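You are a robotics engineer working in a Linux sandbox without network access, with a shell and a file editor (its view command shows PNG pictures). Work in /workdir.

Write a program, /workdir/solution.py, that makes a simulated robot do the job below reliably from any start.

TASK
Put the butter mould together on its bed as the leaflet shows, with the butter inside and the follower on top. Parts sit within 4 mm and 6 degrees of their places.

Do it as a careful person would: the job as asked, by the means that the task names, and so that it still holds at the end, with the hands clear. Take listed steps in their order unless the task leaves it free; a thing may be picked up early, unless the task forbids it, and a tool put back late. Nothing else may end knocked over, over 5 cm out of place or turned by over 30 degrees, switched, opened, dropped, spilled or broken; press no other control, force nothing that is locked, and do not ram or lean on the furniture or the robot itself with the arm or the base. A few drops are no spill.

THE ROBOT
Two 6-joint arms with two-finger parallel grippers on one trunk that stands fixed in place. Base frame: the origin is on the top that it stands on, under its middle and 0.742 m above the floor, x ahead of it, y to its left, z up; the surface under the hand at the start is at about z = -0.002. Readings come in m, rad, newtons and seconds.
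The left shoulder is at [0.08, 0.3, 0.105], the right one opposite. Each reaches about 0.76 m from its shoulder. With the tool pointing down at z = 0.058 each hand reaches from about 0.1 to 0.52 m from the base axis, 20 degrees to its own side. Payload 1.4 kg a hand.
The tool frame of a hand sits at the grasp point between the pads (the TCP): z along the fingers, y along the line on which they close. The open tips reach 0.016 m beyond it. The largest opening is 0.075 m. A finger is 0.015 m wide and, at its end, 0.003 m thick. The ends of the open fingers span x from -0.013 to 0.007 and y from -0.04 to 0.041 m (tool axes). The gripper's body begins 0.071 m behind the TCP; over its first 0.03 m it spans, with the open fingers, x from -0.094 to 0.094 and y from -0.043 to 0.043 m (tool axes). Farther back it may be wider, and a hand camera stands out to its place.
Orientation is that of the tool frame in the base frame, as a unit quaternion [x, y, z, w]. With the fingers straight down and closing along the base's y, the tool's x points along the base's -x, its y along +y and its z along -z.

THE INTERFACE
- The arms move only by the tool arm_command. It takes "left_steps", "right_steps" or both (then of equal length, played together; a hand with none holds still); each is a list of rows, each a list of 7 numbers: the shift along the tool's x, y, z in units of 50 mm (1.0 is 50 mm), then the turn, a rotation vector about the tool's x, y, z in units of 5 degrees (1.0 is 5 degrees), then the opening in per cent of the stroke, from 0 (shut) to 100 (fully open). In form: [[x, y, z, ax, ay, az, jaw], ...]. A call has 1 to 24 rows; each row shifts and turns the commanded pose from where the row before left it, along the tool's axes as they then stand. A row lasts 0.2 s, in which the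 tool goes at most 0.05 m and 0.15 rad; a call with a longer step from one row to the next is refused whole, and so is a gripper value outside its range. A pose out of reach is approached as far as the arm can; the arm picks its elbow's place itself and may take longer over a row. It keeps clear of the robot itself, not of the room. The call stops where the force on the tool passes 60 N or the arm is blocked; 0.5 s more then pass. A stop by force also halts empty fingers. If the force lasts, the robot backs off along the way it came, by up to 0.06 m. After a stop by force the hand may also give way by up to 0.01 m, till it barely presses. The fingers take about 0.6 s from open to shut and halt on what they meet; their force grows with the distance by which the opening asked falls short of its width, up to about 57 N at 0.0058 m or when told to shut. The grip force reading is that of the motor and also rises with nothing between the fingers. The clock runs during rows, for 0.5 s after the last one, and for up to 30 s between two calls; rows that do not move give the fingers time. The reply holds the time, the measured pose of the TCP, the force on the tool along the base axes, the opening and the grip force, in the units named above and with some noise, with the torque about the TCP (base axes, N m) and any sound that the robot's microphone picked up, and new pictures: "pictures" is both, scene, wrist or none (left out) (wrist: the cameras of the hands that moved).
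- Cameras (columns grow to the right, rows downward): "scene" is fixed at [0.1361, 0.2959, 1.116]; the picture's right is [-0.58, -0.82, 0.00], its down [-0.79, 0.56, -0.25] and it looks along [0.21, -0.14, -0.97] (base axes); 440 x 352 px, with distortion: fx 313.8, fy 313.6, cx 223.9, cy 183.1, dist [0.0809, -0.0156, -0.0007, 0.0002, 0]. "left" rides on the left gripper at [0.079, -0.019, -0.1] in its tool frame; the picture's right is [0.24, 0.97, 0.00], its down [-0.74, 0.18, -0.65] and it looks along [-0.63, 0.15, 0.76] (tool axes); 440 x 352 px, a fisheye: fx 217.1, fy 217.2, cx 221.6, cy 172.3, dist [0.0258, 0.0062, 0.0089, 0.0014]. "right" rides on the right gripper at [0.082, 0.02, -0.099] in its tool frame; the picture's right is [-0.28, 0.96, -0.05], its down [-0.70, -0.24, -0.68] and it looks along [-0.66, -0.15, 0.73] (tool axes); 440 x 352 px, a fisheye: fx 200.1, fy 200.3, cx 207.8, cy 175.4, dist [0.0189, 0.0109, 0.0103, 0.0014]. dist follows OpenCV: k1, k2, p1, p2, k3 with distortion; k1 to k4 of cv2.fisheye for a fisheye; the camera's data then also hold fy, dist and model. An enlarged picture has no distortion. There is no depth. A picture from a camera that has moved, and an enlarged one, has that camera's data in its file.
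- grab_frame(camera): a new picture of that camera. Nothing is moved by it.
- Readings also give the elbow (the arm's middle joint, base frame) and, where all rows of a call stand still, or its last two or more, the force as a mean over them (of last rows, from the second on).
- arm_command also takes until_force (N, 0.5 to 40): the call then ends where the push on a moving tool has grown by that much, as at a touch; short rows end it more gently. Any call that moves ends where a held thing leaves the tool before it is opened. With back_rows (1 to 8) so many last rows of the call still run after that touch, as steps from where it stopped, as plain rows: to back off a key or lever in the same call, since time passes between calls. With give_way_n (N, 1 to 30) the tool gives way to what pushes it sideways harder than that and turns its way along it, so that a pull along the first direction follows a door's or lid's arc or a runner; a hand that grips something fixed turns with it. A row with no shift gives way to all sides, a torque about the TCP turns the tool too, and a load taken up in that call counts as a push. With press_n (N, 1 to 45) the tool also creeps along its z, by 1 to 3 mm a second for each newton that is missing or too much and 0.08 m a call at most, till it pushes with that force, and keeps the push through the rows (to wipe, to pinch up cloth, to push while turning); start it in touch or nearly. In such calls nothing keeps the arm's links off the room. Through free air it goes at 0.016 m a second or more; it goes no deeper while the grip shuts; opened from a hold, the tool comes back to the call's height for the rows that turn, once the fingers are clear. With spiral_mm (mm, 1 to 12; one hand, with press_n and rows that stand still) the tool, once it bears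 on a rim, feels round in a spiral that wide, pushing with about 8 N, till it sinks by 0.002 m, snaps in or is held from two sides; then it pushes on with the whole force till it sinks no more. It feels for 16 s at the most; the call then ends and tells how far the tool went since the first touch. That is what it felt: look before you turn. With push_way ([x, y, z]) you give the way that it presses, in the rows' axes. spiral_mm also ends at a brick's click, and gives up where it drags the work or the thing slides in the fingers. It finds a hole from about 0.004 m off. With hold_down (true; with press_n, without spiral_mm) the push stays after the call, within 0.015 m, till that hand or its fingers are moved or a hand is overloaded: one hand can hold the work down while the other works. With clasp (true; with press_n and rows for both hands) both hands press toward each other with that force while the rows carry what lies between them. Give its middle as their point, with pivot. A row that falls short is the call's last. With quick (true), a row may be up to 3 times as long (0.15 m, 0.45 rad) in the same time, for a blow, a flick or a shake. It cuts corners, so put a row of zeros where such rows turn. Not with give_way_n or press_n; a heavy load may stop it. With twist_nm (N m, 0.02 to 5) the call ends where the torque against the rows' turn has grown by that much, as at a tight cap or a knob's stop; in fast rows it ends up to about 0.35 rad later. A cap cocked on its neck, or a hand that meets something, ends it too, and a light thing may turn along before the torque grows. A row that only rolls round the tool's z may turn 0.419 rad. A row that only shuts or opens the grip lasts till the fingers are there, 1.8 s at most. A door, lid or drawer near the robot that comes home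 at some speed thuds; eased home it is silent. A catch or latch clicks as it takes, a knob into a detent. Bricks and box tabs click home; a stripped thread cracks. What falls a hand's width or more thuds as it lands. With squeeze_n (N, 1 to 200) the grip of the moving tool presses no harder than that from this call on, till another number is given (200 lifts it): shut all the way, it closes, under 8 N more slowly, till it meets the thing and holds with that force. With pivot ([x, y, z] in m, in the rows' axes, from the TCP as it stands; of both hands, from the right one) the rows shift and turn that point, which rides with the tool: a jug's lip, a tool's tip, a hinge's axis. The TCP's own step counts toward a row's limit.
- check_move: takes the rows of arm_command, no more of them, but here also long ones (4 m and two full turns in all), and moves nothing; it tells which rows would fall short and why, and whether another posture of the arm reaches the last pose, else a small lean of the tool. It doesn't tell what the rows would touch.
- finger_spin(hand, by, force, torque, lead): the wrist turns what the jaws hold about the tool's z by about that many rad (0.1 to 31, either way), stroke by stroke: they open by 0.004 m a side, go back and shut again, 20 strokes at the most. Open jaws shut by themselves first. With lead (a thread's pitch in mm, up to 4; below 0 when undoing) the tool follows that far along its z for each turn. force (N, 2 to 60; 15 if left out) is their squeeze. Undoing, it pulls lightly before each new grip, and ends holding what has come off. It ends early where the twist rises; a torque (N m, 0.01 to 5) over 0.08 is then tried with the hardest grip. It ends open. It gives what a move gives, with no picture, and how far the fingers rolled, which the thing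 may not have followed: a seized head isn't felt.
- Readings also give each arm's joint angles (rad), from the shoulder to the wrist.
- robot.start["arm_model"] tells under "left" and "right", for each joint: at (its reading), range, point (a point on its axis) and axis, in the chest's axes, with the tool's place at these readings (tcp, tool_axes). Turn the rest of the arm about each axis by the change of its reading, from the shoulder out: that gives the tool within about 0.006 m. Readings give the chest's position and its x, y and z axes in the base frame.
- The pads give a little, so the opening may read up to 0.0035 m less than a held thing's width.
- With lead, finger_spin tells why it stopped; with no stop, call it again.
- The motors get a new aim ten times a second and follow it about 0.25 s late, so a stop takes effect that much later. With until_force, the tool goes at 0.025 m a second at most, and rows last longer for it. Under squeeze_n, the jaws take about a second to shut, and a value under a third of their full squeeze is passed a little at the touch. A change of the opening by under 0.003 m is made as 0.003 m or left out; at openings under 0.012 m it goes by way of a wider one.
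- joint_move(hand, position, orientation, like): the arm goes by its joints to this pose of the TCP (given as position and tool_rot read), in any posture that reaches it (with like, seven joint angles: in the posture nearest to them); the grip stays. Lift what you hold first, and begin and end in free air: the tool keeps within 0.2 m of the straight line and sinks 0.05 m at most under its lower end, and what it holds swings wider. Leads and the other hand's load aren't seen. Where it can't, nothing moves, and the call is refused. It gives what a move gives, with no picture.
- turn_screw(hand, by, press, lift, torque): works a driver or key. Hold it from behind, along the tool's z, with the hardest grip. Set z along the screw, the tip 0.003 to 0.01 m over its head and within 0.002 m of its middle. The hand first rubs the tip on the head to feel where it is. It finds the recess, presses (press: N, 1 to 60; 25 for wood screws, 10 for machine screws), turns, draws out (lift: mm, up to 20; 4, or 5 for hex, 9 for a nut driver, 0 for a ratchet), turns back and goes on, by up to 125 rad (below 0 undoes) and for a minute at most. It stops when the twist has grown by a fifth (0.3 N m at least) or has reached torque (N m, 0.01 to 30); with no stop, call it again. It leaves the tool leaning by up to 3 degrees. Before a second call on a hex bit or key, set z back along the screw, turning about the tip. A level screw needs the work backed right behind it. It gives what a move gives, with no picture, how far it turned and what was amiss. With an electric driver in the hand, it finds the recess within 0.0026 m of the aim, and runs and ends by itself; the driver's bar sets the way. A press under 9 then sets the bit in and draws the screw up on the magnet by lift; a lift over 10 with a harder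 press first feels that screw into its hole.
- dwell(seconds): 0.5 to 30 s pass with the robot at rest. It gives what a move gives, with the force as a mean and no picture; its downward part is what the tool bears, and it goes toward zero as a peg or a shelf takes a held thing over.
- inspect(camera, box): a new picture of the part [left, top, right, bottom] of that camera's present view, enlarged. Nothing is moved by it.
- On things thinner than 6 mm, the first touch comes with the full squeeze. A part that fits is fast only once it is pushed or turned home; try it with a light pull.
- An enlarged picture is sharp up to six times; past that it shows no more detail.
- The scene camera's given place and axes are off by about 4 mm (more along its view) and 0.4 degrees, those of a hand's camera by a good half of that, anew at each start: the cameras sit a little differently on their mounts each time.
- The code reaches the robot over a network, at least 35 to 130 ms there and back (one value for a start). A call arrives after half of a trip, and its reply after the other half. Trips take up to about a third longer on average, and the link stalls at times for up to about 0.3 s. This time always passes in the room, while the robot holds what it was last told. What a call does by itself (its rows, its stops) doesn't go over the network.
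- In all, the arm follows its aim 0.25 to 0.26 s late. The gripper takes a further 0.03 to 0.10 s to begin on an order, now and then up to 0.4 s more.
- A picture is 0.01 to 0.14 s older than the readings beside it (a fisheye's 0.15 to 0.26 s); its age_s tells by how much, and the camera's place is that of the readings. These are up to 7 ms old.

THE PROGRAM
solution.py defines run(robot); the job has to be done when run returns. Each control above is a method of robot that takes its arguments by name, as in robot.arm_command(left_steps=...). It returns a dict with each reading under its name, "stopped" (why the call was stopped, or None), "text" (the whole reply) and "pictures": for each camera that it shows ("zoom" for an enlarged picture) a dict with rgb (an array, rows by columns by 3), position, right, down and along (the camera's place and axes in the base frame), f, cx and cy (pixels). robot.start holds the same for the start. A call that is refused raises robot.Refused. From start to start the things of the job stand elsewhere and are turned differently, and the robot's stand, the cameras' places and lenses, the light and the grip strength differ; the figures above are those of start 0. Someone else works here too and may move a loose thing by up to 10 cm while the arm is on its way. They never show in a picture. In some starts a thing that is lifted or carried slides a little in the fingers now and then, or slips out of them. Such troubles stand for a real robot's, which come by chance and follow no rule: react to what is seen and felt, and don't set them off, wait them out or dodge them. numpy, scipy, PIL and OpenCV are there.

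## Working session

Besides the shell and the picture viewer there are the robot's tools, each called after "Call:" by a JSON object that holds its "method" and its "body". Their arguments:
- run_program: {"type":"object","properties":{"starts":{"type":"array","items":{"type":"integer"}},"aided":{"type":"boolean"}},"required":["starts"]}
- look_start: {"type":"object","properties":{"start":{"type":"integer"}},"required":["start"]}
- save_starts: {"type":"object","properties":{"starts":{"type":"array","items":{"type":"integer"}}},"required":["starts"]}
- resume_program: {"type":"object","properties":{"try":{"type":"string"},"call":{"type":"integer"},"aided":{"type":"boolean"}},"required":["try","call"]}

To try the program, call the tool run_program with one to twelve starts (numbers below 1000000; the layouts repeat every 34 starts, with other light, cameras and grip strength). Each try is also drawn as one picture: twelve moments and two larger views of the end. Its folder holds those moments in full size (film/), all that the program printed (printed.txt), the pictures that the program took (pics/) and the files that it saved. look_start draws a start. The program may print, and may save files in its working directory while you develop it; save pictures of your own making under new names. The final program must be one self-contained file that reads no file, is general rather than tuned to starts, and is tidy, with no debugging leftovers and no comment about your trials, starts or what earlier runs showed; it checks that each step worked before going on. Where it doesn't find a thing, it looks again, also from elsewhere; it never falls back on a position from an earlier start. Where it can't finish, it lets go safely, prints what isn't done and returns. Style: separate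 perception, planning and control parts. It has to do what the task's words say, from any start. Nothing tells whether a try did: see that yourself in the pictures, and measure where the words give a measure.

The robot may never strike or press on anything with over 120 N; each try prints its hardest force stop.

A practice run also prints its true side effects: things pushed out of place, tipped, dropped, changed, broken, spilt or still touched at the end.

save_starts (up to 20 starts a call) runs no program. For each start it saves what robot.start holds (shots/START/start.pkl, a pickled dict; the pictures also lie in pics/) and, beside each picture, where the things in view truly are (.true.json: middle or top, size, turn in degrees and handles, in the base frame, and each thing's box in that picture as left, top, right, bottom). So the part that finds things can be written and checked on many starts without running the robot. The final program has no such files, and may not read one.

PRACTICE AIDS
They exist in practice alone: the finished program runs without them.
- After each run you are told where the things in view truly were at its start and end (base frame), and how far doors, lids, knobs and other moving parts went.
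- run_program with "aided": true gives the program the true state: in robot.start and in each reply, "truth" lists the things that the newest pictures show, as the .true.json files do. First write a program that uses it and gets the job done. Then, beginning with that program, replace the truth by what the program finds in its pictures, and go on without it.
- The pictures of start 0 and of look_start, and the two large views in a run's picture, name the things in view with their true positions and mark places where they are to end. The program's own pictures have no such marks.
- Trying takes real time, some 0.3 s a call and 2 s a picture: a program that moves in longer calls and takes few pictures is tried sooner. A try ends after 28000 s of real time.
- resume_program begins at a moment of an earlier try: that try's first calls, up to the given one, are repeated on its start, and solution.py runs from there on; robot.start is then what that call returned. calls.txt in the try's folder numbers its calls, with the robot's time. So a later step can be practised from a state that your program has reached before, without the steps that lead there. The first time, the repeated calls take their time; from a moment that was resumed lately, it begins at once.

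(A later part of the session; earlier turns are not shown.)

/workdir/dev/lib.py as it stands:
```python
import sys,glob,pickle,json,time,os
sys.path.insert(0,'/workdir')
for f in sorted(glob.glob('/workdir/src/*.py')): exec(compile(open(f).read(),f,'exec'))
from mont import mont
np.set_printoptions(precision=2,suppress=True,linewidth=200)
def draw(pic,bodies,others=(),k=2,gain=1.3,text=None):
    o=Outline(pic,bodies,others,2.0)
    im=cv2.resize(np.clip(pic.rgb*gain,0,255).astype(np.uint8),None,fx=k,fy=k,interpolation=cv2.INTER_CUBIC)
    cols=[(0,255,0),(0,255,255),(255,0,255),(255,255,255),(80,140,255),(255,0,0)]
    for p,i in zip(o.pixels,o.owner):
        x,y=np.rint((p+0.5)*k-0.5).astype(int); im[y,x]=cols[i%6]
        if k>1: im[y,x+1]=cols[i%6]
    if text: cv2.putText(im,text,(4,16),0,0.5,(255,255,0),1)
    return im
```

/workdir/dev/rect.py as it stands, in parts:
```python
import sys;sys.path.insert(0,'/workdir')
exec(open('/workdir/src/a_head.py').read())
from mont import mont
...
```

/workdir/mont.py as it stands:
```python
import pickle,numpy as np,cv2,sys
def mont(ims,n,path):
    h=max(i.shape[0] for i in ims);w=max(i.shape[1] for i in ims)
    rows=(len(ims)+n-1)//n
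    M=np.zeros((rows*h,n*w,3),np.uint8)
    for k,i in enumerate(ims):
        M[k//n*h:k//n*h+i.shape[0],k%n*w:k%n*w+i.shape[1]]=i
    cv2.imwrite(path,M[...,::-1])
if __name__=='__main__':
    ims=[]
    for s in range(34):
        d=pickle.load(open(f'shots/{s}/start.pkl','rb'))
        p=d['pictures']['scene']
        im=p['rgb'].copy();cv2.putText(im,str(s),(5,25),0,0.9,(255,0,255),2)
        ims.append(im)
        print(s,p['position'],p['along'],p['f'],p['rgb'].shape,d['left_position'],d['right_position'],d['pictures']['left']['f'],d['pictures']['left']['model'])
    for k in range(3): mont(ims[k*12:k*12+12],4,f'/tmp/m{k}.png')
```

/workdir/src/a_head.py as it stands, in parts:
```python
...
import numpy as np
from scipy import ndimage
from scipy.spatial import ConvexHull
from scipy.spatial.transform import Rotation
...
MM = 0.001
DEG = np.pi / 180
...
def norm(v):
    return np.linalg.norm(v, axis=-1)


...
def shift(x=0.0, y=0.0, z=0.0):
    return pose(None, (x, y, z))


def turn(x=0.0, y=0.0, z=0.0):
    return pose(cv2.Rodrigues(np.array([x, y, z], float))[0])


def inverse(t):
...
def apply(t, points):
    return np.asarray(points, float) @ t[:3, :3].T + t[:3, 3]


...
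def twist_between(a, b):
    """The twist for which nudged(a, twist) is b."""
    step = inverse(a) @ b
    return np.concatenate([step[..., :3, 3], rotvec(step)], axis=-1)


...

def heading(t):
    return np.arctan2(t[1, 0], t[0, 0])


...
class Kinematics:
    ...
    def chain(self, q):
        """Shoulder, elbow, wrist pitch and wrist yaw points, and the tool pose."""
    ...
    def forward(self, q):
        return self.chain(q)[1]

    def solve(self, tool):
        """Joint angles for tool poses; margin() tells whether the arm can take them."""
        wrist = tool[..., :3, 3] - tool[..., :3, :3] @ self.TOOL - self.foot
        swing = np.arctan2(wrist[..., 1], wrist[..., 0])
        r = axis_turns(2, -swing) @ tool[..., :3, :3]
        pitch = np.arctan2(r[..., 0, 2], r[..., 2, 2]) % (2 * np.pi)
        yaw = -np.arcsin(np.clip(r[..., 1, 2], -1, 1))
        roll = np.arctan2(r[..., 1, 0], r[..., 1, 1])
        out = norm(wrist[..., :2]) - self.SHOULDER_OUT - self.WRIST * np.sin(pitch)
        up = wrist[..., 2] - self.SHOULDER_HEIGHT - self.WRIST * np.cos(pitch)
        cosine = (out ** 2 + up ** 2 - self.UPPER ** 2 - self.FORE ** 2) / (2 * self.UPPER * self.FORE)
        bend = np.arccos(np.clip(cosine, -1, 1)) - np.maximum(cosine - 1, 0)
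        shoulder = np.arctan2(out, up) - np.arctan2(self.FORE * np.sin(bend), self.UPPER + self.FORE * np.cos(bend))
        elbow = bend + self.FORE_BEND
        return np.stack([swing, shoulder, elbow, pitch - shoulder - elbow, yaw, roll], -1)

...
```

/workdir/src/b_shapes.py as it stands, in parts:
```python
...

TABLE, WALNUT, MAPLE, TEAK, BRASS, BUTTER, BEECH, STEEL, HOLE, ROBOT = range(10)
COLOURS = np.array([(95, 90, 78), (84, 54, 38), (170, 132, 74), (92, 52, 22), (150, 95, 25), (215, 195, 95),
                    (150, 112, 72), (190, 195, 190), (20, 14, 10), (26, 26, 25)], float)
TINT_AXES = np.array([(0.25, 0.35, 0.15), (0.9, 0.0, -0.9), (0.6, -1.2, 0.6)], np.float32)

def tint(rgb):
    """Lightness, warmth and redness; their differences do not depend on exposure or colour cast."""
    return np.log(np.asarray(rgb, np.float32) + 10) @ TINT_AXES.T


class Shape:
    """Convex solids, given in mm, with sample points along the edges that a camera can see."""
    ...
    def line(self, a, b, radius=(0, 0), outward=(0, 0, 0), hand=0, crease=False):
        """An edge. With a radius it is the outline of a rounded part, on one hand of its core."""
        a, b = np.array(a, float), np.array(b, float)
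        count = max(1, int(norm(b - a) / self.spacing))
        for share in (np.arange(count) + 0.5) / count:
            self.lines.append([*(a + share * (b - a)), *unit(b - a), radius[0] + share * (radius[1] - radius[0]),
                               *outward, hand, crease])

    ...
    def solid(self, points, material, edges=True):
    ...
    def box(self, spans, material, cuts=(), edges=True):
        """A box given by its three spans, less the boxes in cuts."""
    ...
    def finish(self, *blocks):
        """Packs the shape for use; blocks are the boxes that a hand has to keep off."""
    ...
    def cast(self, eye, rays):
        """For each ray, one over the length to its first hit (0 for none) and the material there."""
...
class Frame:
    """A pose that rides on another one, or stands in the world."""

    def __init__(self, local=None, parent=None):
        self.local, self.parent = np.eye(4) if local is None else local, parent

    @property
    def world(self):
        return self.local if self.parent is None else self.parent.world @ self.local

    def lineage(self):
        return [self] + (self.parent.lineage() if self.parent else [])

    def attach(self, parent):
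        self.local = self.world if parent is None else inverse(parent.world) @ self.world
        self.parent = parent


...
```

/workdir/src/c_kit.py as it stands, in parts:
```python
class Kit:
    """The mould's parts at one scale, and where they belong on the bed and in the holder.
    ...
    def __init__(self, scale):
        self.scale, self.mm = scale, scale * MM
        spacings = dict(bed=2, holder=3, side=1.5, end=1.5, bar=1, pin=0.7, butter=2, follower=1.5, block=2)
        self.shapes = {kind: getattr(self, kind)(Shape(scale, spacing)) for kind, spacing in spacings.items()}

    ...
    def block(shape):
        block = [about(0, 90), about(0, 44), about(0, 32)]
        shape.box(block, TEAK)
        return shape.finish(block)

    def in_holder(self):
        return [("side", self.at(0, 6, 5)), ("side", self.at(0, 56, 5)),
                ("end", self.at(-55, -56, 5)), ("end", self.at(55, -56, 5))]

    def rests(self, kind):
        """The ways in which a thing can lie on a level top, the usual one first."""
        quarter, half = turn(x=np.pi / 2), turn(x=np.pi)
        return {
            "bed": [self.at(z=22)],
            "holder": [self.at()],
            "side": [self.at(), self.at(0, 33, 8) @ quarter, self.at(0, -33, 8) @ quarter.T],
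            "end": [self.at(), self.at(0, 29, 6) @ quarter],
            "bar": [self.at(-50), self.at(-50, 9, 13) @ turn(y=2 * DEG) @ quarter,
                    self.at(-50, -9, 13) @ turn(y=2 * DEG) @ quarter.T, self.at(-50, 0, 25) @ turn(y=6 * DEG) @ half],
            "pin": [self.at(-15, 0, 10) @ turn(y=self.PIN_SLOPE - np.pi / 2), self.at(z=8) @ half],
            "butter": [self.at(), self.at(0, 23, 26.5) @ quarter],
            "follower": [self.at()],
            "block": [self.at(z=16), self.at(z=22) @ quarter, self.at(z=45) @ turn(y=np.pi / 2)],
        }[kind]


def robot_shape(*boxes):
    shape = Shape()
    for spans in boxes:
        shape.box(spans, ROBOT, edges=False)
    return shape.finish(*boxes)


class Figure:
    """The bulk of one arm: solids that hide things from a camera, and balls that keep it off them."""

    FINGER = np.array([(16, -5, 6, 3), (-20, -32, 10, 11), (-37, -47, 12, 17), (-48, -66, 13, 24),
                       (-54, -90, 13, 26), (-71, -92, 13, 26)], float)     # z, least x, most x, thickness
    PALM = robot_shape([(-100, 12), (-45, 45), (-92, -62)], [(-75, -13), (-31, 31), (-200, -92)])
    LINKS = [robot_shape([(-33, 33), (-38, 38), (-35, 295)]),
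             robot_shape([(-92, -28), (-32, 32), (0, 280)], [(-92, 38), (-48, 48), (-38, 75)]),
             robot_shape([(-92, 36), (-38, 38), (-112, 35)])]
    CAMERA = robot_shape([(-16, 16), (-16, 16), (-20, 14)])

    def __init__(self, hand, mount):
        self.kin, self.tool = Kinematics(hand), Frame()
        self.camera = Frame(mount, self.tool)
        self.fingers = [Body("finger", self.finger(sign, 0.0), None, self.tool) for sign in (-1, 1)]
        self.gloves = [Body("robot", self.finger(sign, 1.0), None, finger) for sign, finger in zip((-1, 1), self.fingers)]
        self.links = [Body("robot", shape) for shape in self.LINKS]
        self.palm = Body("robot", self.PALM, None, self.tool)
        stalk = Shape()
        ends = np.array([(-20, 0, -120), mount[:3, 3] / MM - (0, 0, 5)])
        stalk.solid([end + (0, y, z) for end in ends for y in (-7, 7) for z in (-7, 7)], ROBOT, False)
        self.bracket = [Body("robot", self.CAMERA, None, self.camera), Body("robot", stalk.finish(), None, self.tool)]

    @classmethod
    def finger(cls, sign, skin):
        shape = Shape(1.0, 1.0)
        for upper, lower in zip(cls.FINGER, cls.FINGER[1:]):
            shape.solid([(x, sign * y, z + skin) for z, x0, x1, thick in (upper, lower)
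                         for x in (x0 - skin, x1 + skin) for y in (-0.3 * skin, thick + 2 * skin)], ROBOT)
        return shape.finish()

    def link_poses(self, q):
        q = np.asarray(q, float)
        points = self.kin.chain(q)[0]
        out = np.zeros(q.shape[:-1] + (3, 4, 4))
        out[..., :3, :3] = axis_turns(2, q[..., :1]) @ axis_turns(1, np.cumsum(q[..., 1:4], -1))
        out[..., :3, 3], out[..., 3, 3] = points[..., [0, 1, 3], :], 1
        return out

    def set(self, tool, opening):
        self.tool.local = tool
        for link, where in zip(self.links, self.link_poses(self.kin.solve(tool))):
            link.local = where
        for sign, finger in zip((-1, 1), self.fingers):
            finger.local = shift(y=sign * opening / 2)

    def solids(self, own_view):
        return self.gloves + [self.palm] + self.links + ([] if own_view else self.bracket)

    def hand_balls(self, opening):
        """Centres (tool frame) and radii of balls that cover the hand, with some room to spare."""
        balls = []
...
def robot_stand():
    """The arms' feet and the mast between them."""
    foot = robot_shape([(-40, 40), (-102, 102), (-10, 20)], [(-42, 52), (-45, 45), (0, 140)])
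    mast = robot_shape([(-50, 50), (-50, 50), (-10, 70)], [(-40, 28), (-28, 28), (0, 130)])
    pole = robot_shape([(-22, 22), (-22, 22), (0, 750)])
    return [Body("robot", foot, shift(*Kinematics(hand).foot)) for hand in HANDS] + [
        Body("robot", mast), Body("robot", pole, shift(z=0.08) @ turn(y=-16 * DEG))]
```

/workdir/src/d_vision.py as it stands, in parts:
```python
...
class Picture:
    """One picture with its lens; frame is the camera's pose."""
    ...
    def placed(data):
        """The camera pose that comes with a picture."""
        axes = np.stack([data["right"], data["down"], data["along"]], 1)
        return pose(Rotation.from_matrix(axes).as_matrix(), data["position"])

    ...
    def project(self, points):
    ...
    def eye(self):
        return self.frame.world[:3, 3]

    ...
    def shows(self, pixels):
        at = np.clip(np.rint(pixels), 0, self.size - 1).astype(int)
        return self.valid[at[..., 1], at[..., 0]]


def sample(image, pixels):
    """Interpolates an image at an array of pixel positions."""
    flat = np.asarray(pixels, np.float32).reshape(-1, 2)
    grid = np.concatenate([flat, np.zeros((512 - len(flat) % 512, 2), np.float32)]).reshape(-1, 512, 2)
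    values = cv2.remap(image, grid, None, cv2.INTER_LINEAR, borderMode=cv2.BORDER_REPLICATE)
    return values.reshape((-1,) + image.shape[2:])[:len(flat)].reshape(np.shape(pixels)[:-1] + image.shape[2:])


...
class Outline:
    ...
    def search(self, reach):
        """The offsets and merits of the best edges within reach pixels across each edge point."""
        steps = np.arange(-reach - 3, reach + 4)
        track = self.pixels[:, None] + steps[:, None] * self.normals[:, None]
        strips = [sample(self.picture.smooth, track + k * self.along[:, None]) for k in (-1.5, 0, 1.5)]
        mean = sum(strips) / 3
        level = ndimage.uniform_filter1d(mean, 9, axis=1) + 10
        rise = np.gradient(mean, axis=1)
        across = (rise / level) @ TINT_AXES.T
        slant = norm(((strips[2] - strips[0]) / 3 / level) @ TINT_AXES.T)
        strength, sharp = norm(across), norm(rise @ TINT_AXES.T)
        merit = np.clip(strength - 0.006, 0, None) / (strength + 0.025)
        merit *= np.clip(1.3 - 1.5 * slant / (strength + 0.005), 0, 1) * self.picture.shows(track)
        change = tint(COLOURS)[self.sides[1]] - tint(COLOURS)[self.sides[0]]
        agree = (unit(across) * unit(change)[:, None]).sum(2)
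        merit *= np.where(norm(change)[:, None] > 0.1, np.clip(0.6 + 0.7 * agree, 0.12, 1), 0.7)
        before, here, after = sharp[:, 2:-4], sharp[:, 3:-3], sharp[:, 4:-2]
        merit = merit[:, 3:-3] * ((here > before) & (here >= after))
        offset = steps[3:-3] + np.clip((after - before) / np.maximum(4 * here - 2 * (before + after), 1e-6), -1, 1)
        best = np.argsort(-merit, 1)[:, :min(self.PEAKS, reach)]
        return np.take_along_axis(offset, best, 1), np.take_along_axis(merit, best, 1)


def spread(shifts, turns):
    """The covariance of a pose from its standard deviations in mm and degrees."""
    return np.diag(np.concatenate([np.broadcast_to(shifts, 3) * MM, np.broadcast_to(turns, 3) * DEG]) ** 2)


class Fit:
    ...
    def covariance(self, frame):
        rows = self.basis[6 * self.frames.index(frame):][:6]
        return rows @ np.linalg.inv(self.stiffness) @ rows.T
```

View /tmp/a.png

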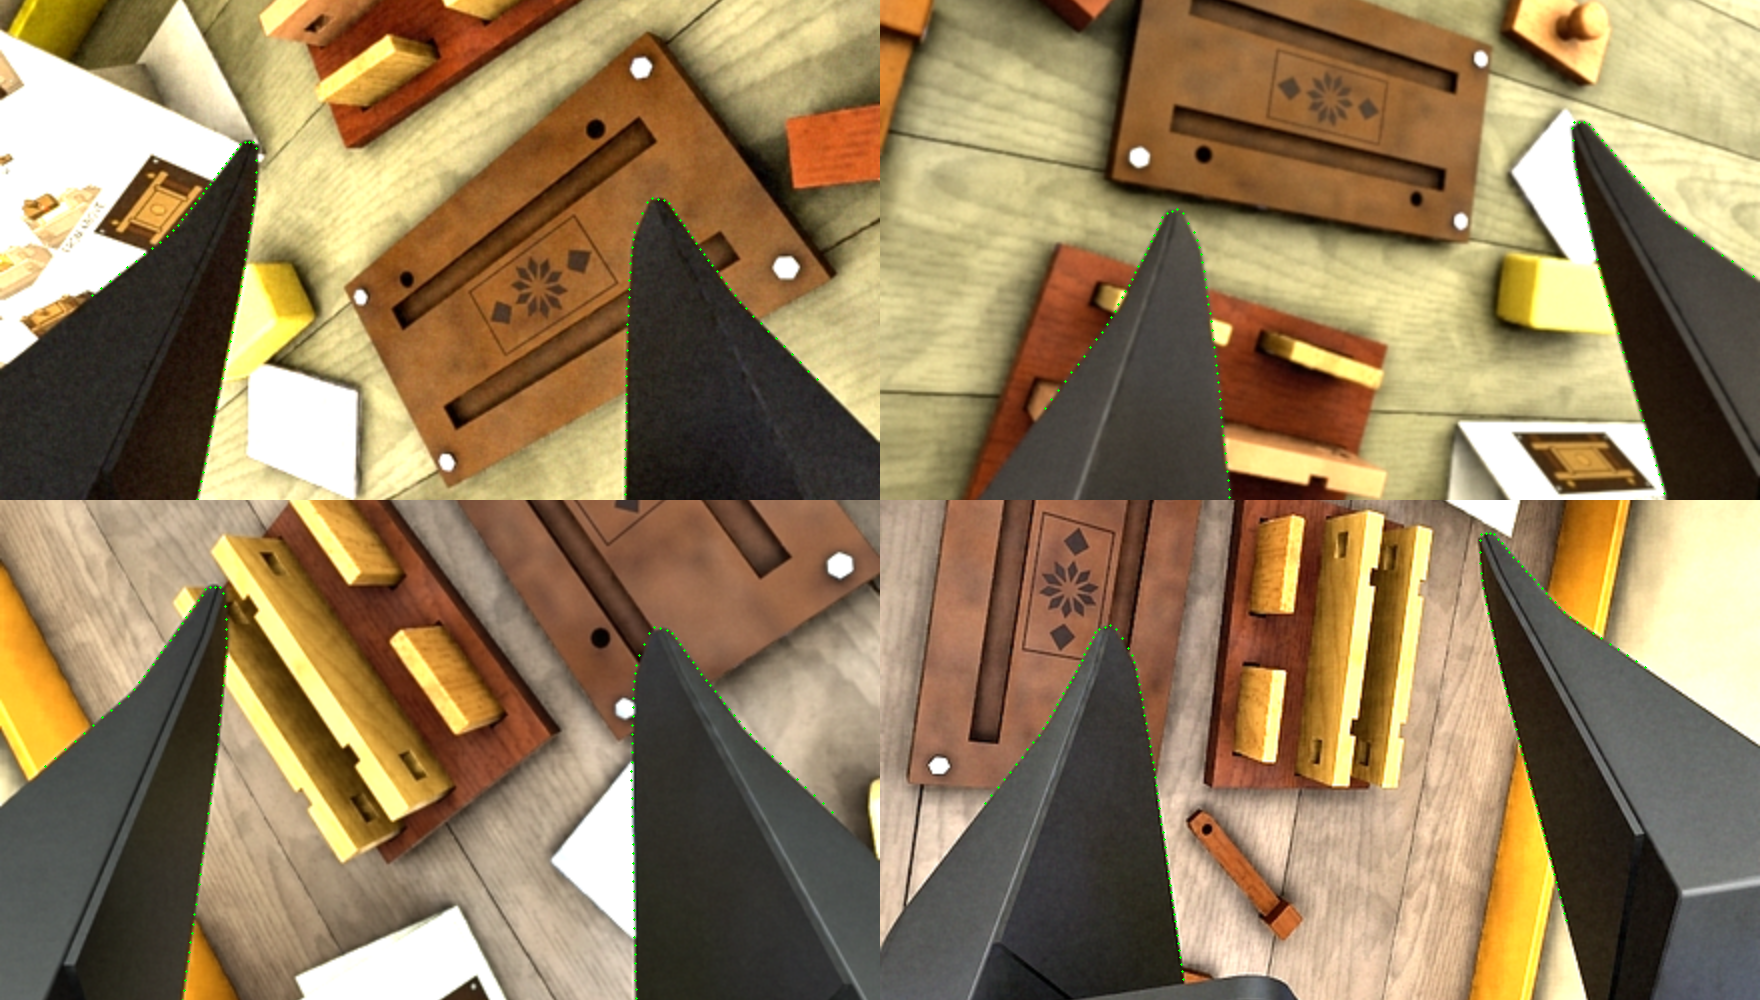

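```bash
cd /workdir && python - <<'E'
import re
s=open('src/b_shapes.py').read()
a=s.index('TABLE, WALNUT');b=s.index('TINT_AXES = ')
s=s[:a]+'''TABLE, WALNUT, MAPLE, TEAK, BRASS, BUTTER, BEECH, WHITE, HOLE, ROBOT = range(10)
TINTS = np.array([(0, 0, 0), (-0.4, 0.35, 0.22), (0.15, 0.75, 0.0), (-0.25, 0.65, 0.15), (0.0, 1.0, 0.0),
                  (0.6, 0.5, -0.28), (0.3, 0.5, 0.05), (0.6, -0.25, 0.03), (-1.0, 0.0, 0.1), (-0.8, -0.25, 0.0)])
'''+s[b:]
open('src/b_shapes.py','w').write(s)
s=open('src/d_vision.py').read()
s=s.replace("tint(COLOURS)[self.sides[1]] - tint(COLOURS)[self.sides[0]]","TINTS[self.sides[1]] - TINTS[self.sides[0]]")
open('src/d_vision.py','w').write(s)
s=open('src/c_kit.py').read()
s=s.replace('STEEL','WHITE')
s=s.replace('follower=1.5, block=2)','follower=1.5,\n                        block=2, slab=3, leaflet=6)')
s=s.replace('''    def in_holder(self):''','''    def slab(self, shape):
        plate = np.array([about(0, 131), about(0, 88), (0, 8)]) / self.scale
        shape.box(plate, WHITE)
        return shape.finish(plate)

    def leaflet(self, shape):
        """A card that leans back, toward y; the hands keep off a flight of steps that covers it."""
        width, depth, height = np.array([420, 192, 265]) / self.scale
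        shape.solid([(x, share * depth + back, share * height)
                     for x in about(0, width) for share in (0, 1) for back in (0, 2)], WHITE)
        return shape.finish(*[[about(0, width + 30), (k * depth / 6 - 5, depth + 20), (0, (k + 1) * height / 5.6)]
                              for k in range(6)])

    def in_holder(self):''')
s=s.replace('''            "holder": [self.at()],
''','').replace('''            "follower": [self.at()],
''','').replace("        }[kind]","        }.get(kind, [self.at()])")
s=s.replace('''    FINGER = np.array([(16, -5, 6, 3), (-20, -32, 10, 11), (-37, -47, 12, 17), (-48, -66, 13, 24),
                       (-54, -90, 13, 26), (-71, -92, 13, 26)], float)     # z, least x, most x, thickness
''','''    FINGER = np.array([(16, -3, 7, 3), (-15, -29, 10, 7.5), (-37, -49, 12, 17), (-48, -66, 13, 22),
                       (-54, -90, 13, 24), (-71, -92, 13, 24)], float)     # z, least x, most x, thickness
    FINGER_EDGES = np.array([[(-1.4, -0.05, 15.8), (-5, -0.3, 13), (-16.1, -0.35, 0), (-33.9, 0.8, -20), (-48.9, 1.8, -37)],
                             [(6.2, 0.3, 15.9), (8.5, 2.0, 12), (7.7, 4.55, 0), (8.3, 7.1, -15), (8.1, 13.8, -30)]])
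''')
s=s.replace("self.finger(sign, 0.0)","self.finger(sign)").replace("self.finger(sign, 1.0)","self.glove(sign)")
a=s.index("    @classmethod\n    def finger");b=s.index("    def link_poses")
s=s[:a]+'''    @classmethod
    def finger(cls, sign):
        """The part of a finger by whose outline its own camera finds its place."""
        shape, edges = Shape(1.0, 1.0), cls.FINGER_EDGES * (1, sign, 1)
        shape.line(*edges[:, 0])
        for i in range(edges.shape[1] - 1):
            inner, outer = edges[:, i:i + 2]
            shape.solid([*inner, *outer, *(outer * (1, 0.1, 1))], ROBOT, False)
            shape.line(*inner)
            shape.line(*outer)
        return shape.finish()

    @classmethod
    def glove(cls, sign):
        shape = Shape()
        for upper, lower in zip(cls.FINGER, cls.FINGER[1:]):
            shape.solid([(x, sign * y, z + 0.5) for z, x0, x1, thick in (upper, lower)
                         for x in (x0 - 1, x1) for y in (-0.4, thick + 0.5)], ROBOT, False)
        return shape.finish()

'''+s[b:]
open('src/c_kit.py','w').write(s)
E
cat > src/e_search.py <<'E'


def likeness(tints, material):
    """From 1 for a tint, counted from the table's, that suits the material, to -1 for one that does not."""
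    suits = -0.5 * (((tints - TINTS[material]) / (0.4, 0.28, 0.15)) ** 2).sum(-1)
    table = 3.0 - 0.5 * ((tints / (0.3, 0.08, 0.05)) ** 2).sum(-1)
    return np.tanh(0.6 * (suits - np.logaddexp(table, -4.0))).astype(np.float32)


class TopView:
    """A picture laid flat on the table's plane, in which things are sought by colour and silhouette."""

    STEP = 1.25 * MM

    def __init__(self, picture, level, low, high, robot):
        self.picture, self.level, self.low, self.eye = picture, level, np.array(low, float), picture.eye
        cells = np.ceil((np.array(high) - low) / (4 * self.STEP)).astype(int)
        grid = np.stack(np.meshgrid(*(low[i] + (np.arange(cells[i]) + 0.5) * 4 * self.STEP for i in (0, 1)), level), -1)[:, :, 0]
        pixels = picture.project(grid)
        shown = picture.shows(pixels)
        shown[shown] = cast(robot, self.eye, grid[shown] - self.eye)[0] < 1
        self.shown = np.kron(shown, np.ones((4, 4), bool))
        self.tints = tint(sample(picture.smooth, cv2.resize(pixels, None, fx=4, fy=4)))
        self.table = self.commonest(self.tints[2::4, 2::4][shown])
        self.tints -= self.table

    @staticmethod
    def commonest(tints):
        middle = np.median(tints, 0) if len(tints) else np.zeros(3)
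        for _ in range(12):
            weights = np.exp(-0.5 * (((tints - middle) / (0.3, 0.1, 0.06)) ** 2).sum(1))
            middle = (weights @ tints + 1e-9 * middle) / (weights.sum() + 1e-9)
        return middle

    def paint(self, canvas, body, value, low, step):
        for hull in body.shape.hulls:
            rays = apply(body.world, hull) - self.eye
            drop = self.level - self.eye[2]
            flat = self.eye[:2] + rays[:, :2] * (drop / np.minimum(rays[:, 2:], 0.1 * drop))
            cv2.fillConvexPoly(canvas, cv2.convexHull(np.int32(((flat - low) / step - 0.5) * 8)), value, shift=3)

    def guesses(self, bodies, rests, known, count):
        """The likeliest poses of bodies[0], on which the other bodies ride, as (score, pose)."""
        first, shape = bodies[0], bodies[0].shape
        coarse = int(np.clip(np.sort(np.ptp(shape.corners, axis=0))[1] / (17 * self.STEP), 1, 8))
        step, corner = coarse * self.STEP, self.low - (coarse - 1) * self.STEP / 2
        free = self.shown[::coarse, ::coarse].astype(np.uint8)
        for body in known:
            self.paint(free, body, 0, corner, step)
        free = cv2.erode(free, np.ones((3, 3), np.uint8), iterations=2 // coarse)
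        maps = {material: likeness(self.tints[::coarse, ::coarse], material) * free
                for material in {body.shape.materials[0] for body in bodies}}
        blobs = cv2.morphologyEx(np.uint8(np.max(list(maps.values()), 0) > 0), cv2.MORPH_OPEN, np.ones((3, 3), np.uint8))
        reach = int(shape.radius / step) + 2
        density = cv2.blur(blobs.astype(np.float32), (reach, reach)) * blobs
        saved, found = first.local, []
        for _ in range(25):
            _, most, _, seed = cv2.minMaxLoc(density)
            if most < 0.1:
                break
            cv2.circle(density, seed, int(1.5 * reach), 0, -1)
            spot = np.append(corner + (np.array(seed) + 0.5) * step, self.level)
            for rest in rests:
                found += self.match(bodies, rest, spot, seed, maps, reach, step)
        first.local = saved
        return sorted(found, key=lambda guess: -guess[0])[:count]

    def match(self, bodies, rest, spot, seed, maps, reach, step):
        """Slides the silhouette, in many headings, round a seed; gives the best two."""
        bodies[0].local = shift(*spot) @ rest
        top = max(apply(body.world, body.shape.corners)[:, 2].max() for body in bodies) - self.level
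        smear = (spot - self.eye)[:2] * top / max(self.eye[2] - self.level - top, 0.3 * top) / 2
        smear = np.rint(np.clip(smear / step, -2 * reach, 2 * reach))
        size, slack = 2 * (reach + np.abs(smear).astype(int)) + 11, int(1.8 * reach)
        start = np.array(seed) + smear - size // 2 - slack
        windows = {material: cv2.warpAffine(values, np.column_stack([np.eye(2), -start]), tuple(size + 2 * slack))
                   for material, values in maps.items()}
        found = []
        for angle in np.arange(0, 360, 12) * DEG:
            bodies[0].local = shift(*spot) @ turn(z=angle) @ rest
            canvas = np.zeros(size[::-1], np.uint8)
            for body in bodies:
                self.paint(canvas, body, int(body.shape.materials[0]), spot[:2] + (smear - size / 2) * step, step)
            rim = (cv2.dilate(canvas, np.ones((7, 7), np.uint8)) > 0) & (canvas == 0)
            scores = sum(cv2.matchTemplate(window, np.float32(0.65 * (canvas == material) / max((canvas > 0).sum(), 1)
                                                              - 0.35 * rim / max(rim.sum(), 1) / len(windows)), cv2.TM_CCORR)
                         for material, window in windows.items())
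            _, score, _, at = cv2.minMaxLoc(scores)
            found.append((score, shift(*((np.array(at) - slack) * step)) @ bodies[0].local))
        best = max(range(len(found)), key=lambda i: found[i][0])
        other = max((found[(best + k) % len(found)] for k in range(4, len(found) - 3)), key=lambda guess: guess[0])
        return [found[best], other]
E
cat > dev/det.py <<'E'
exec(open('/workdir/dev/lib.py').read())
def load(s):
    log,st,fing=pickle.load(open(f'runs/010_start{s}/log.pkl','rb'));V=[]
    for l in log:
        d=dict(l['pic'],rgb=cv2.imdecode(l['pic']['rgb'],1));sol=robot_stand();fr=Frame(Picture.placed(d))
        for f in fing:
            F=Figure(f['cam'],inverse(f['read'])@Picture.placed(f['pic']));F.set(l['reads'][f['cam']],.075);sol+=F.solids(f['cam']==l['cam'])
            if f['cam']==l['cam']: fr=F.camera
        V.append((Picture(d,fr),sol))
    return V
if __name__=='__main__':
  ims=[];kit=Kit(1.)
  for s in map(int,sys.argv[2:]):
    p,sol=load(s)[int(sys.argv[1])];t=time.time()
    T=TopView(p,-.004,(-.15,-.8),(1.1,.8),sol);known=[];print(s,'top %.1f'%(time.time()-t))
    for kind in 'bed holder leaflet butter follower slab block bar bar pin pin'.split():
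        b=kit.body(kind);bs=[b]+([kit.body(k,w,b) for k,w in kit.in_holder()] if kind=='holder' else []);t=time.time()
        g=T.guesses(bs,kit.rests(kind)[:3 if kind=='block' else 1],known,5)
        print('  ',kind,np.array([x[0] for x in g]),'%.1f'%(time.time()-t),end='')
        if g and g[0][0]>.3: b.local=g[0][1];known+=bs
    print();ims.append(cv2.resize(draw(p,known,sol,1),None,fx=.7,fy=.7,interpolation=cv2.INTER_AREA))
  mont(ims,2,'/tmp/a.png')
E
python dev/det.py 0 104 110 129 132
```

```text
104 top 0.1
   bed [0.75 0.75 0.73 0.73 0.73] 0.1   holder [0.63 0.61 0.55 0.54 0.48] 0.2   leaflet [0.39 0.37 0.32 0.26 0.18] 0.0   butter [0.66 0.66 0.56 0.56 0.16] 0.1   follower [0.76 0.76 0.47 0.47 0.47] 0.3   slab [0.82 0.82 0.33 0.33 0.27] 0.1   block [0.82 0.82 0.76 0.76 0.58] 0.8   bar [0.67 0.63 0.45 0.45 0.41] 0.9   bar [0.45 0.45 0.41 0.41 0.41] 0.9   pin [0.51 0.51 0.51 0.5  0.5 ] 0.3   pin [0.51 0.51 0.5  0.5  0.5 ] 0.3
110 top 0.1
   bed [0.64 0.63 0.61 0.6  0.6 ] 0.1   holder [0.55 0.54 0.52 0.47 0.28] 0.3   leaflet [0.36 0.29 0.26 0.21 0.12] 0.1   butter [0.8  0.8  0.77 0.77 0.42] 0.3   follower [0.59 0.59 0.49 0.49 0.49] 0.6   slab [0.57 0.57 0.57 0.57 0.57] 0.1   block [0.71 0.71 0.71 0.71 0.62] 1.7   bar [0.54 0.53 0.53 0.53 0.52] 0.9   bar [0.53 0.53 0.52 0.48 0.46] 0.9   pin [0.69 0.65 0.46 0.46 0.45] 0.4   pin [0.5  0.46 0.46 0.45 0.45] 0.4
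129 top 0.1
   bed [0.79 0.79 0.79 0.78 0.35] 0.0   holder [0.51 0.49 0.49 0.49 0.23] 0.1   leaflet [0.47 0.4  0.38 0.34] 0.0   butter [0.74 0.74 0.72 0.72 0.72] 0.1   follower [0.78 0.78 0.65 0.65 0.63] 0.2   slab [0.59 0.59 0.59 0.59 0.59] 0.0   block [0.79 0.79 0.76 0.76 0.72] 0.7   bar [0.74 0.73 0.72 0.71 0.71] 0.8   bar [0.73 0.71 0.71 0.7  0.68] 0.7   pin [0.45 0.44 0.42 0.42 0.42] 0.3   pin [0.42 0.42 0.41 0.41 0.4 ] 0.3
132 top 0.1
   bed [0.7  0.69 0.69 0.69 0.69] 0.1   holder [0.68 0.66 0.66 0.64 0.64] 0.1   leaflet [0.12 0.11] 0.0   butter [0.78 0.78 0.67 0.67 0.61] 0.1   follower [0.73 0.73 0.43 0.43 0.33] 0.1   slab [0.53 0.53 0.5  0.5  0.18] 0.0   block [0.68 0.68 0.66 0.66 0.66] 0.6   bar [0.72 0.71 0.62 0.62 0.62] 0.6   bar [0.51 0.5  0.5  0.46 0.45] 0.5   pin [0.47 0.47 0.42 0.41 0.4 ] 0.4   pin [0.42 0.41 0.4  0.4  0.4 ] 0.3
```

View /tmp/a.png

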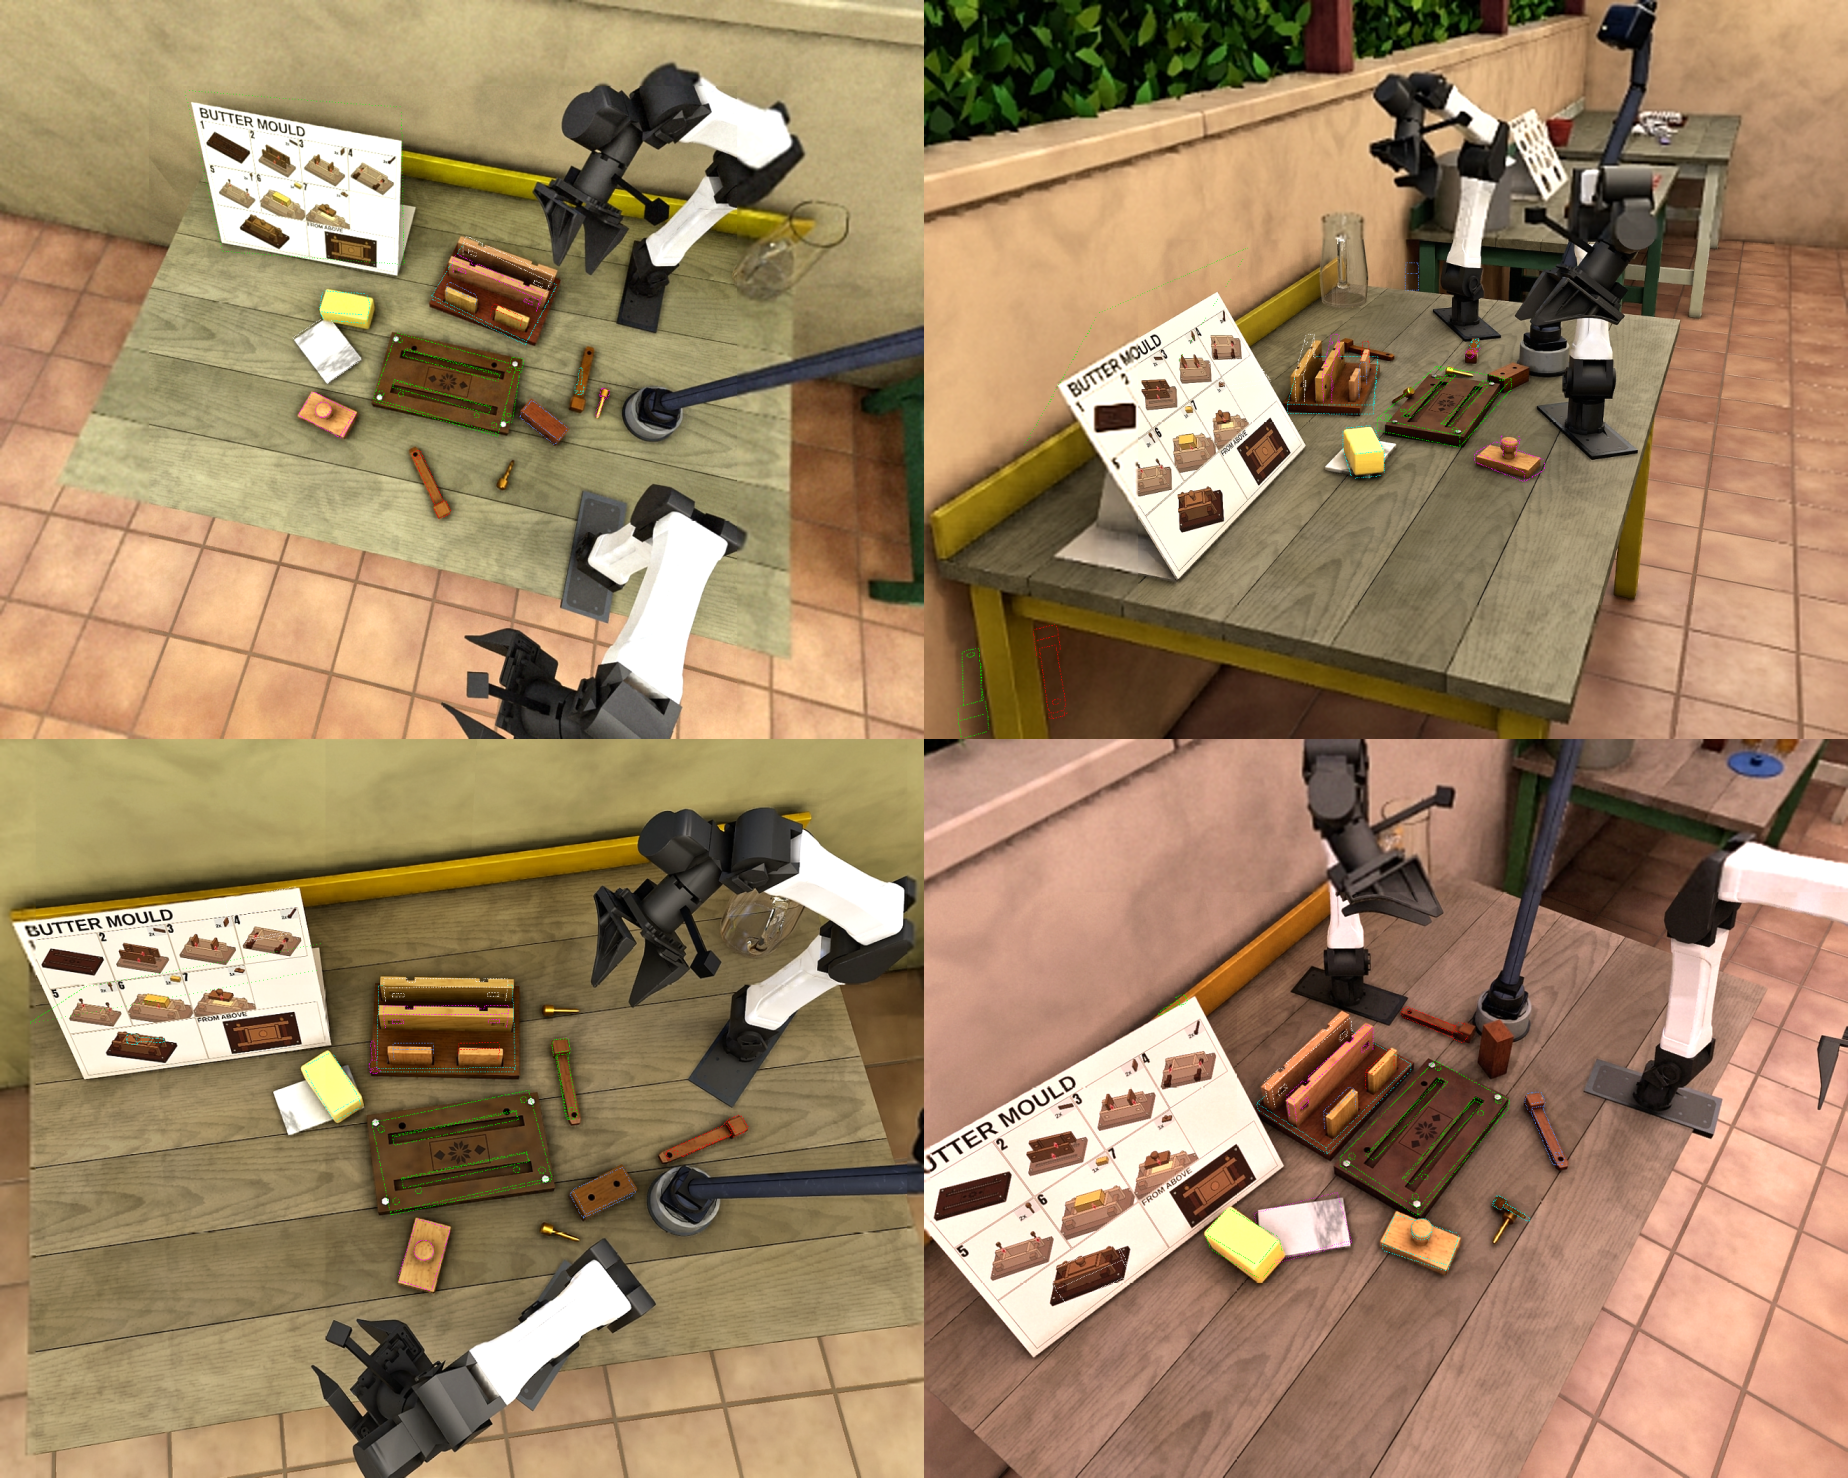

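```bash
cd /workdir && python - <<'E'
s=open('src/a_head.py').read()
s=s.replace("from scipy import ndimage\n","from scipy import ndimage, optimize\n")
s=s.replace('''def heading(t):''','''def carry(t):
    """The matrix that turns a twist of the pose t into the same motion of the frame it is given in."""
    out = np.zeros((6, 6))
    out[:3, :3] = out[3:, 3:] = t[:3, :3]
    out[:3, 3:] = np.cross(t[:3, 3], t[:3, :3].T).T
    return out


def heading(t):''')
s=s.replace('''    def solve(self, tool):''','''    def jacobian(self, q):
        """The tool's twist for a turn of each joint, as columns."""
        return twist_between(self.forward(q), self.forward(q + 1e-5 * np.eye(6))).T / 1e-5

    def solve(self, tool):''')
open('src/a_head.py','w').write(s)
s=open('src/b_shapes.py').read()
s=s.replace('''    """A pose that rides on another one, or stands in the world."""''','''    """A pose that rides on another one, or stands in the world; doubt is its covariance."""''')
s=s.replace('''else local, parent

''','''else local, parent
        self.doubt = np.zeros((6, 6))

''')
open('src/b_shapes.py','w').write(s)
s=open('src/c_kit.py').read()
a=s.index('    def slab(self');b=s.index('    def in_holder')
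s=s[:a]+s[b:]
s=s.replace('follower=1.5,\n                        block=2, slab=3, leaflet=6)','follower=1.5, block=2)')
s=s.replace('''def robot_shape(''','''def leaflet_shape(scale):
    """A card that leans back, toward y; the hands keep off a flight of steps that covers it."""
    shape = Shape(scale, 6)
    shape.solid([(x, 192 * share + back, 265 * share) for x in about(0, 420) for share in (0, 1) for back in (0, 2)], WHITE)
    return shape.finish(*[[about(0, 440), (32 * k - 5, 215), (0, 47 * (k + 1))] for k in range(6)])


def robot_shape(''')
open('src/c_kit.py','w').write(s)
s=open('src/e_search.py').read()
s=s.replace('''        free = self.shown[::coarse, ::coarse].astype(np.uint8)
        for body in known:
            self.paint(free, body, 0, corner, step)
        free = cv2.erode(free, np.ones((3, 3), np.uint8), iterations=2 // coarse)
''','''        free = self.shown[::coarse, ::coarse].astype(np.uint8)
        for body in known:
            self.paint(free, body, 0, corner, step)
        free = cv2.erode(free, np.ones((3, 3), np.uint8), iterations=2 // coarse)
''')
s=s.replace('''        self.table = self.commonest(self.tints[2::4, 2::4][shown])
        self.tints -= self.table
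''','''        picture.table = self.commonest(self.tints[2::4, 2::4][shown])
        self.tints -= picture.table
''')
s+='''

def colour_match(picture, body, others):
    """How well the body's colour fills its silhouette and no more (-1 to 1), and the share of it that shows."""
    pixels = picture.project(apply(body.world, body.shape.corners))
    size = np.ptp(pixels, axis=0)
    step = max(np.sqrt(size.prod()) / 50, 1.0)
    grid = np.stack(np.meshgrid(*(pixels[:, i].min() + np.arange(-4, size[i] / step + 5) * step for i in (0, 1))), -1)
    rays = picture.rays(grid.reshape(-1, 2))
    own, (near, _, which) = cast([body], picture.eye, rays)[0], cast(others, picture.eye, rays)
    inside, shown = (own > 0).reshape(grid.shape[:2]), picture.shows(grid)
    seen = (own > near).reshape(inside.shape) & shown
    rim = ndimage.binary_dilation(inside, iterations=4) & ~ndimage.binary_dilation(inside) & shown
    rim &= (which < 0).reshape(inside.shape)
    like = likeness(tint(sample(picture.smooth, grid)) - picture.table, body.shape.materials[0])
    score = 0.6 * like[seen].sum() / (seen.sum() + 1) - 0.4 * like[rim].sum() / (rim.sum() + 1)
    return score, seen.sum() / (inside.sum() + 1)


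class Calibration:
    """Learns where one hand truly is when its motors give a certain reading.

    The error, a twist of the tool, is linear in unknown joint offsets, sags and a misplaced foot.
    What these leave over is taken to be alike in like postures: a Gaussian process.
    """

    MASSES = np.array([1.2, 0.6, 0.4, 0.6])     # kg at elbow, wrist pitch, wrist yaw and palm
    JITTER = spread(0.3, 0.1)

    def __init__(self, kin):
        self.kin, self.seen, self.rows, self.values = kin, [], [], np.zeros(0)
        self.gram = np.zeros((0, 0))

    def features(self, read, load):
        q = self.kin.solve(read)
        jacobian, points = self.kin.jacobian(q), self.kin.chain(q + 1e-4 * np.eye(7, 6))
        heights = np.column_stack([points[0][:, 1:, 2], (points[1] @ (-0.044, 0, -0.09, 1))[:, 2]]) @ self.MASSES
        weight, payload = (heights[:6] - heights[6]) / 1e-4, load * read[2, :3] @ jacobian[:3]
        soft = np.array([0, 1, 1.5, 4, 4, 4]) * 2 * DEG
        linear = np.column_stack([jacobian * 2 * DEG, jacobian * soft * weight, jacobian * soft * payload,
                                  carry(inverse(read) @ shift(*self.kin.foot)) @ np.sqrt(spread(6, 0.6)),
                                  np.append((read[:3, 3] - self.kin.foot) @ read[:3, :3], (0, 0, 0)) * 0.008,
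                                  np.sqrt(spread(1.5, 0.4))])
        return q, linear, np.column_stack([jacobian * 0.15 * DEG, np.sqrt(spread(0.5, 0.1))])

    @staticmethod
    def kernel(a, b):
        return a[1] @ b[1].T + np.exp(-norm(a[0] - b[0]) / 0.8) * a[2] @ b[2].T

    def links(self, features):
        return np.concatenate([np.zeros((0, 6))] + [rows @ self.kernel(old, features) for rows, old in zip(self.rows, self.seen)])

    def error(self, read, load):
        """The expected twist from the reading to the true pose, and its covariance."""
        features = self.features(read, load)
        links = self.links(features)
        gain = self.inverse @ links if len(links) else links
        return gain.T @ self.values, self.kernel(features, features) + self.JITTER - links.T @ gain

    def learn(self, read, load, true, doubt):
        """Takes in a pose, with its covariance, that a fit has made of the expected one."""
        mean, prior = self.error(read, load)
        root = np.linalg.inv(np.linalg.cholesky(prior))
        left, axes = np.linalg.eigh(root @ doubt @ root.T)
        left, axes = np.maximum(left[left < 0.9], 1e-5), axes.T[left < 0.9] @ root
        weights = np.sqrt(1 / left - 1)
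        rows, features = weights[:, None] * axes, self.features(read, load)
        values = rows @ mean + rows @ (twist_between(read, true) - mean) / (1 - left)
        links = self.links(features) @ rows.T
        own = rows @ (self.kernel(features, features) + self.JITTER) @ rows.T + np.eye(len(rows))
        self.gram = np.block([[self.gram, links], [links.T, own]])
        self.inverse, self.values = np.linalg.inv(self.gram), np.append(self.values, values)
        self.seen.append(features)
        self.rows.append(rows)
'''
open('src/e_search.py','w').write(s)
E
cat > dev/cal2.py <<'E'
exec(open('/workdir/dev/lib.py').read())
C=pickle.load(open('dev/cal.pkl','rb'))
print(type(C),len(C)); 
x=C if not isinstance(C,dict) else list(C.items())[0]
def d(x,k=0):
    if isinstance(x,dict): return {a:d(b,k+1) for a,b in list(x.items())[:12]}
    if isinstance(x,(list,tuple)): return [d(b,k+1) for b in x[:4 if k<2 else 1]]+[len(x)]
    return getattr(x,'shape',type(x))
print(d(C))
E
python dev/cal2.py | cut -c1-1500
```

```text
<class 'list'> 108
[{'run': <class 'str'>, 'l': {'tag': <class 'str'>, 'cam': <class 'str'>, 'pic': {'position': (3,), 'right': (3,), 'down': (3,), 'along': (3,), 'f': <class 'float'>, 'cx': <class 'float'>, 'cy': <class 'float'>, 'fy': <class 'float'>, 'dist': (4,), 'model': <class 'str'>, 'age_s': <class 'float'>, 'rgb': (352, 440, 3)}, 'read': (4, 4), 'q': [<class 'float'>, 7], 'width': <class 'float'>}, 'M': (4, 4), 'T0': (4, 4), 'T': (4, 4), 'bed': (4, 4), 'sup': [(), 2]}, {'run': <class 'str'>, 'l': {'tag': <class 'str'>, 'cam': <class 'str'>, 'pic': {'position': (3,), 'right': (3,), 'down': (3,), 'along': (3,), 'f': <class 'float'>, 'cx': <class 'float'>, 'cy': <class 'float'>, 'fy': <class 'float'>, 'dist': (4,), 'model': <class 'str'>, 'age_s':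 <class 'float'>, 'rgb': (352, 440, 3)}, 'read': (4, 4), 'q': [<class 'float'>, 7], 'width': <class 'float'>}, 'M': (4, 4), 'T0': (4, 4), 'T': (4, 4), 'bed': (4, 4), 'sup': [(), 2]}, {'run': <class 'str'>, 'l': {'tag': <class 'str'>, 'cam': <class 'str'>, 'pic': {'position': (3,), 'right': (3,), 'down': (3,), 'along': (3,), 'f': <class 'float'>, 'cx': <class 'float'>, 'cy': <class 'float'>, 'fy': <class 'float'>, 'dist': (4,), 'model': <class 'str'>, 'age_s': <class 'float'>, 'rgb': (352, 440, 3)}, 'read': (4, 4), 'q': [<class 'float'>, 7], 'width': <class 'float'>}, 'M': (4, 4), 'T0': (4, 4), 'T': (4, 4), 'bed': (4, 4), 'sup': [(), 2]}, {'run': <class 'str'>, 'l': {'tag': <class 'str'>, 'cam': <class 'str'>, 'pic': {'position': (3,), 'right': (3
```

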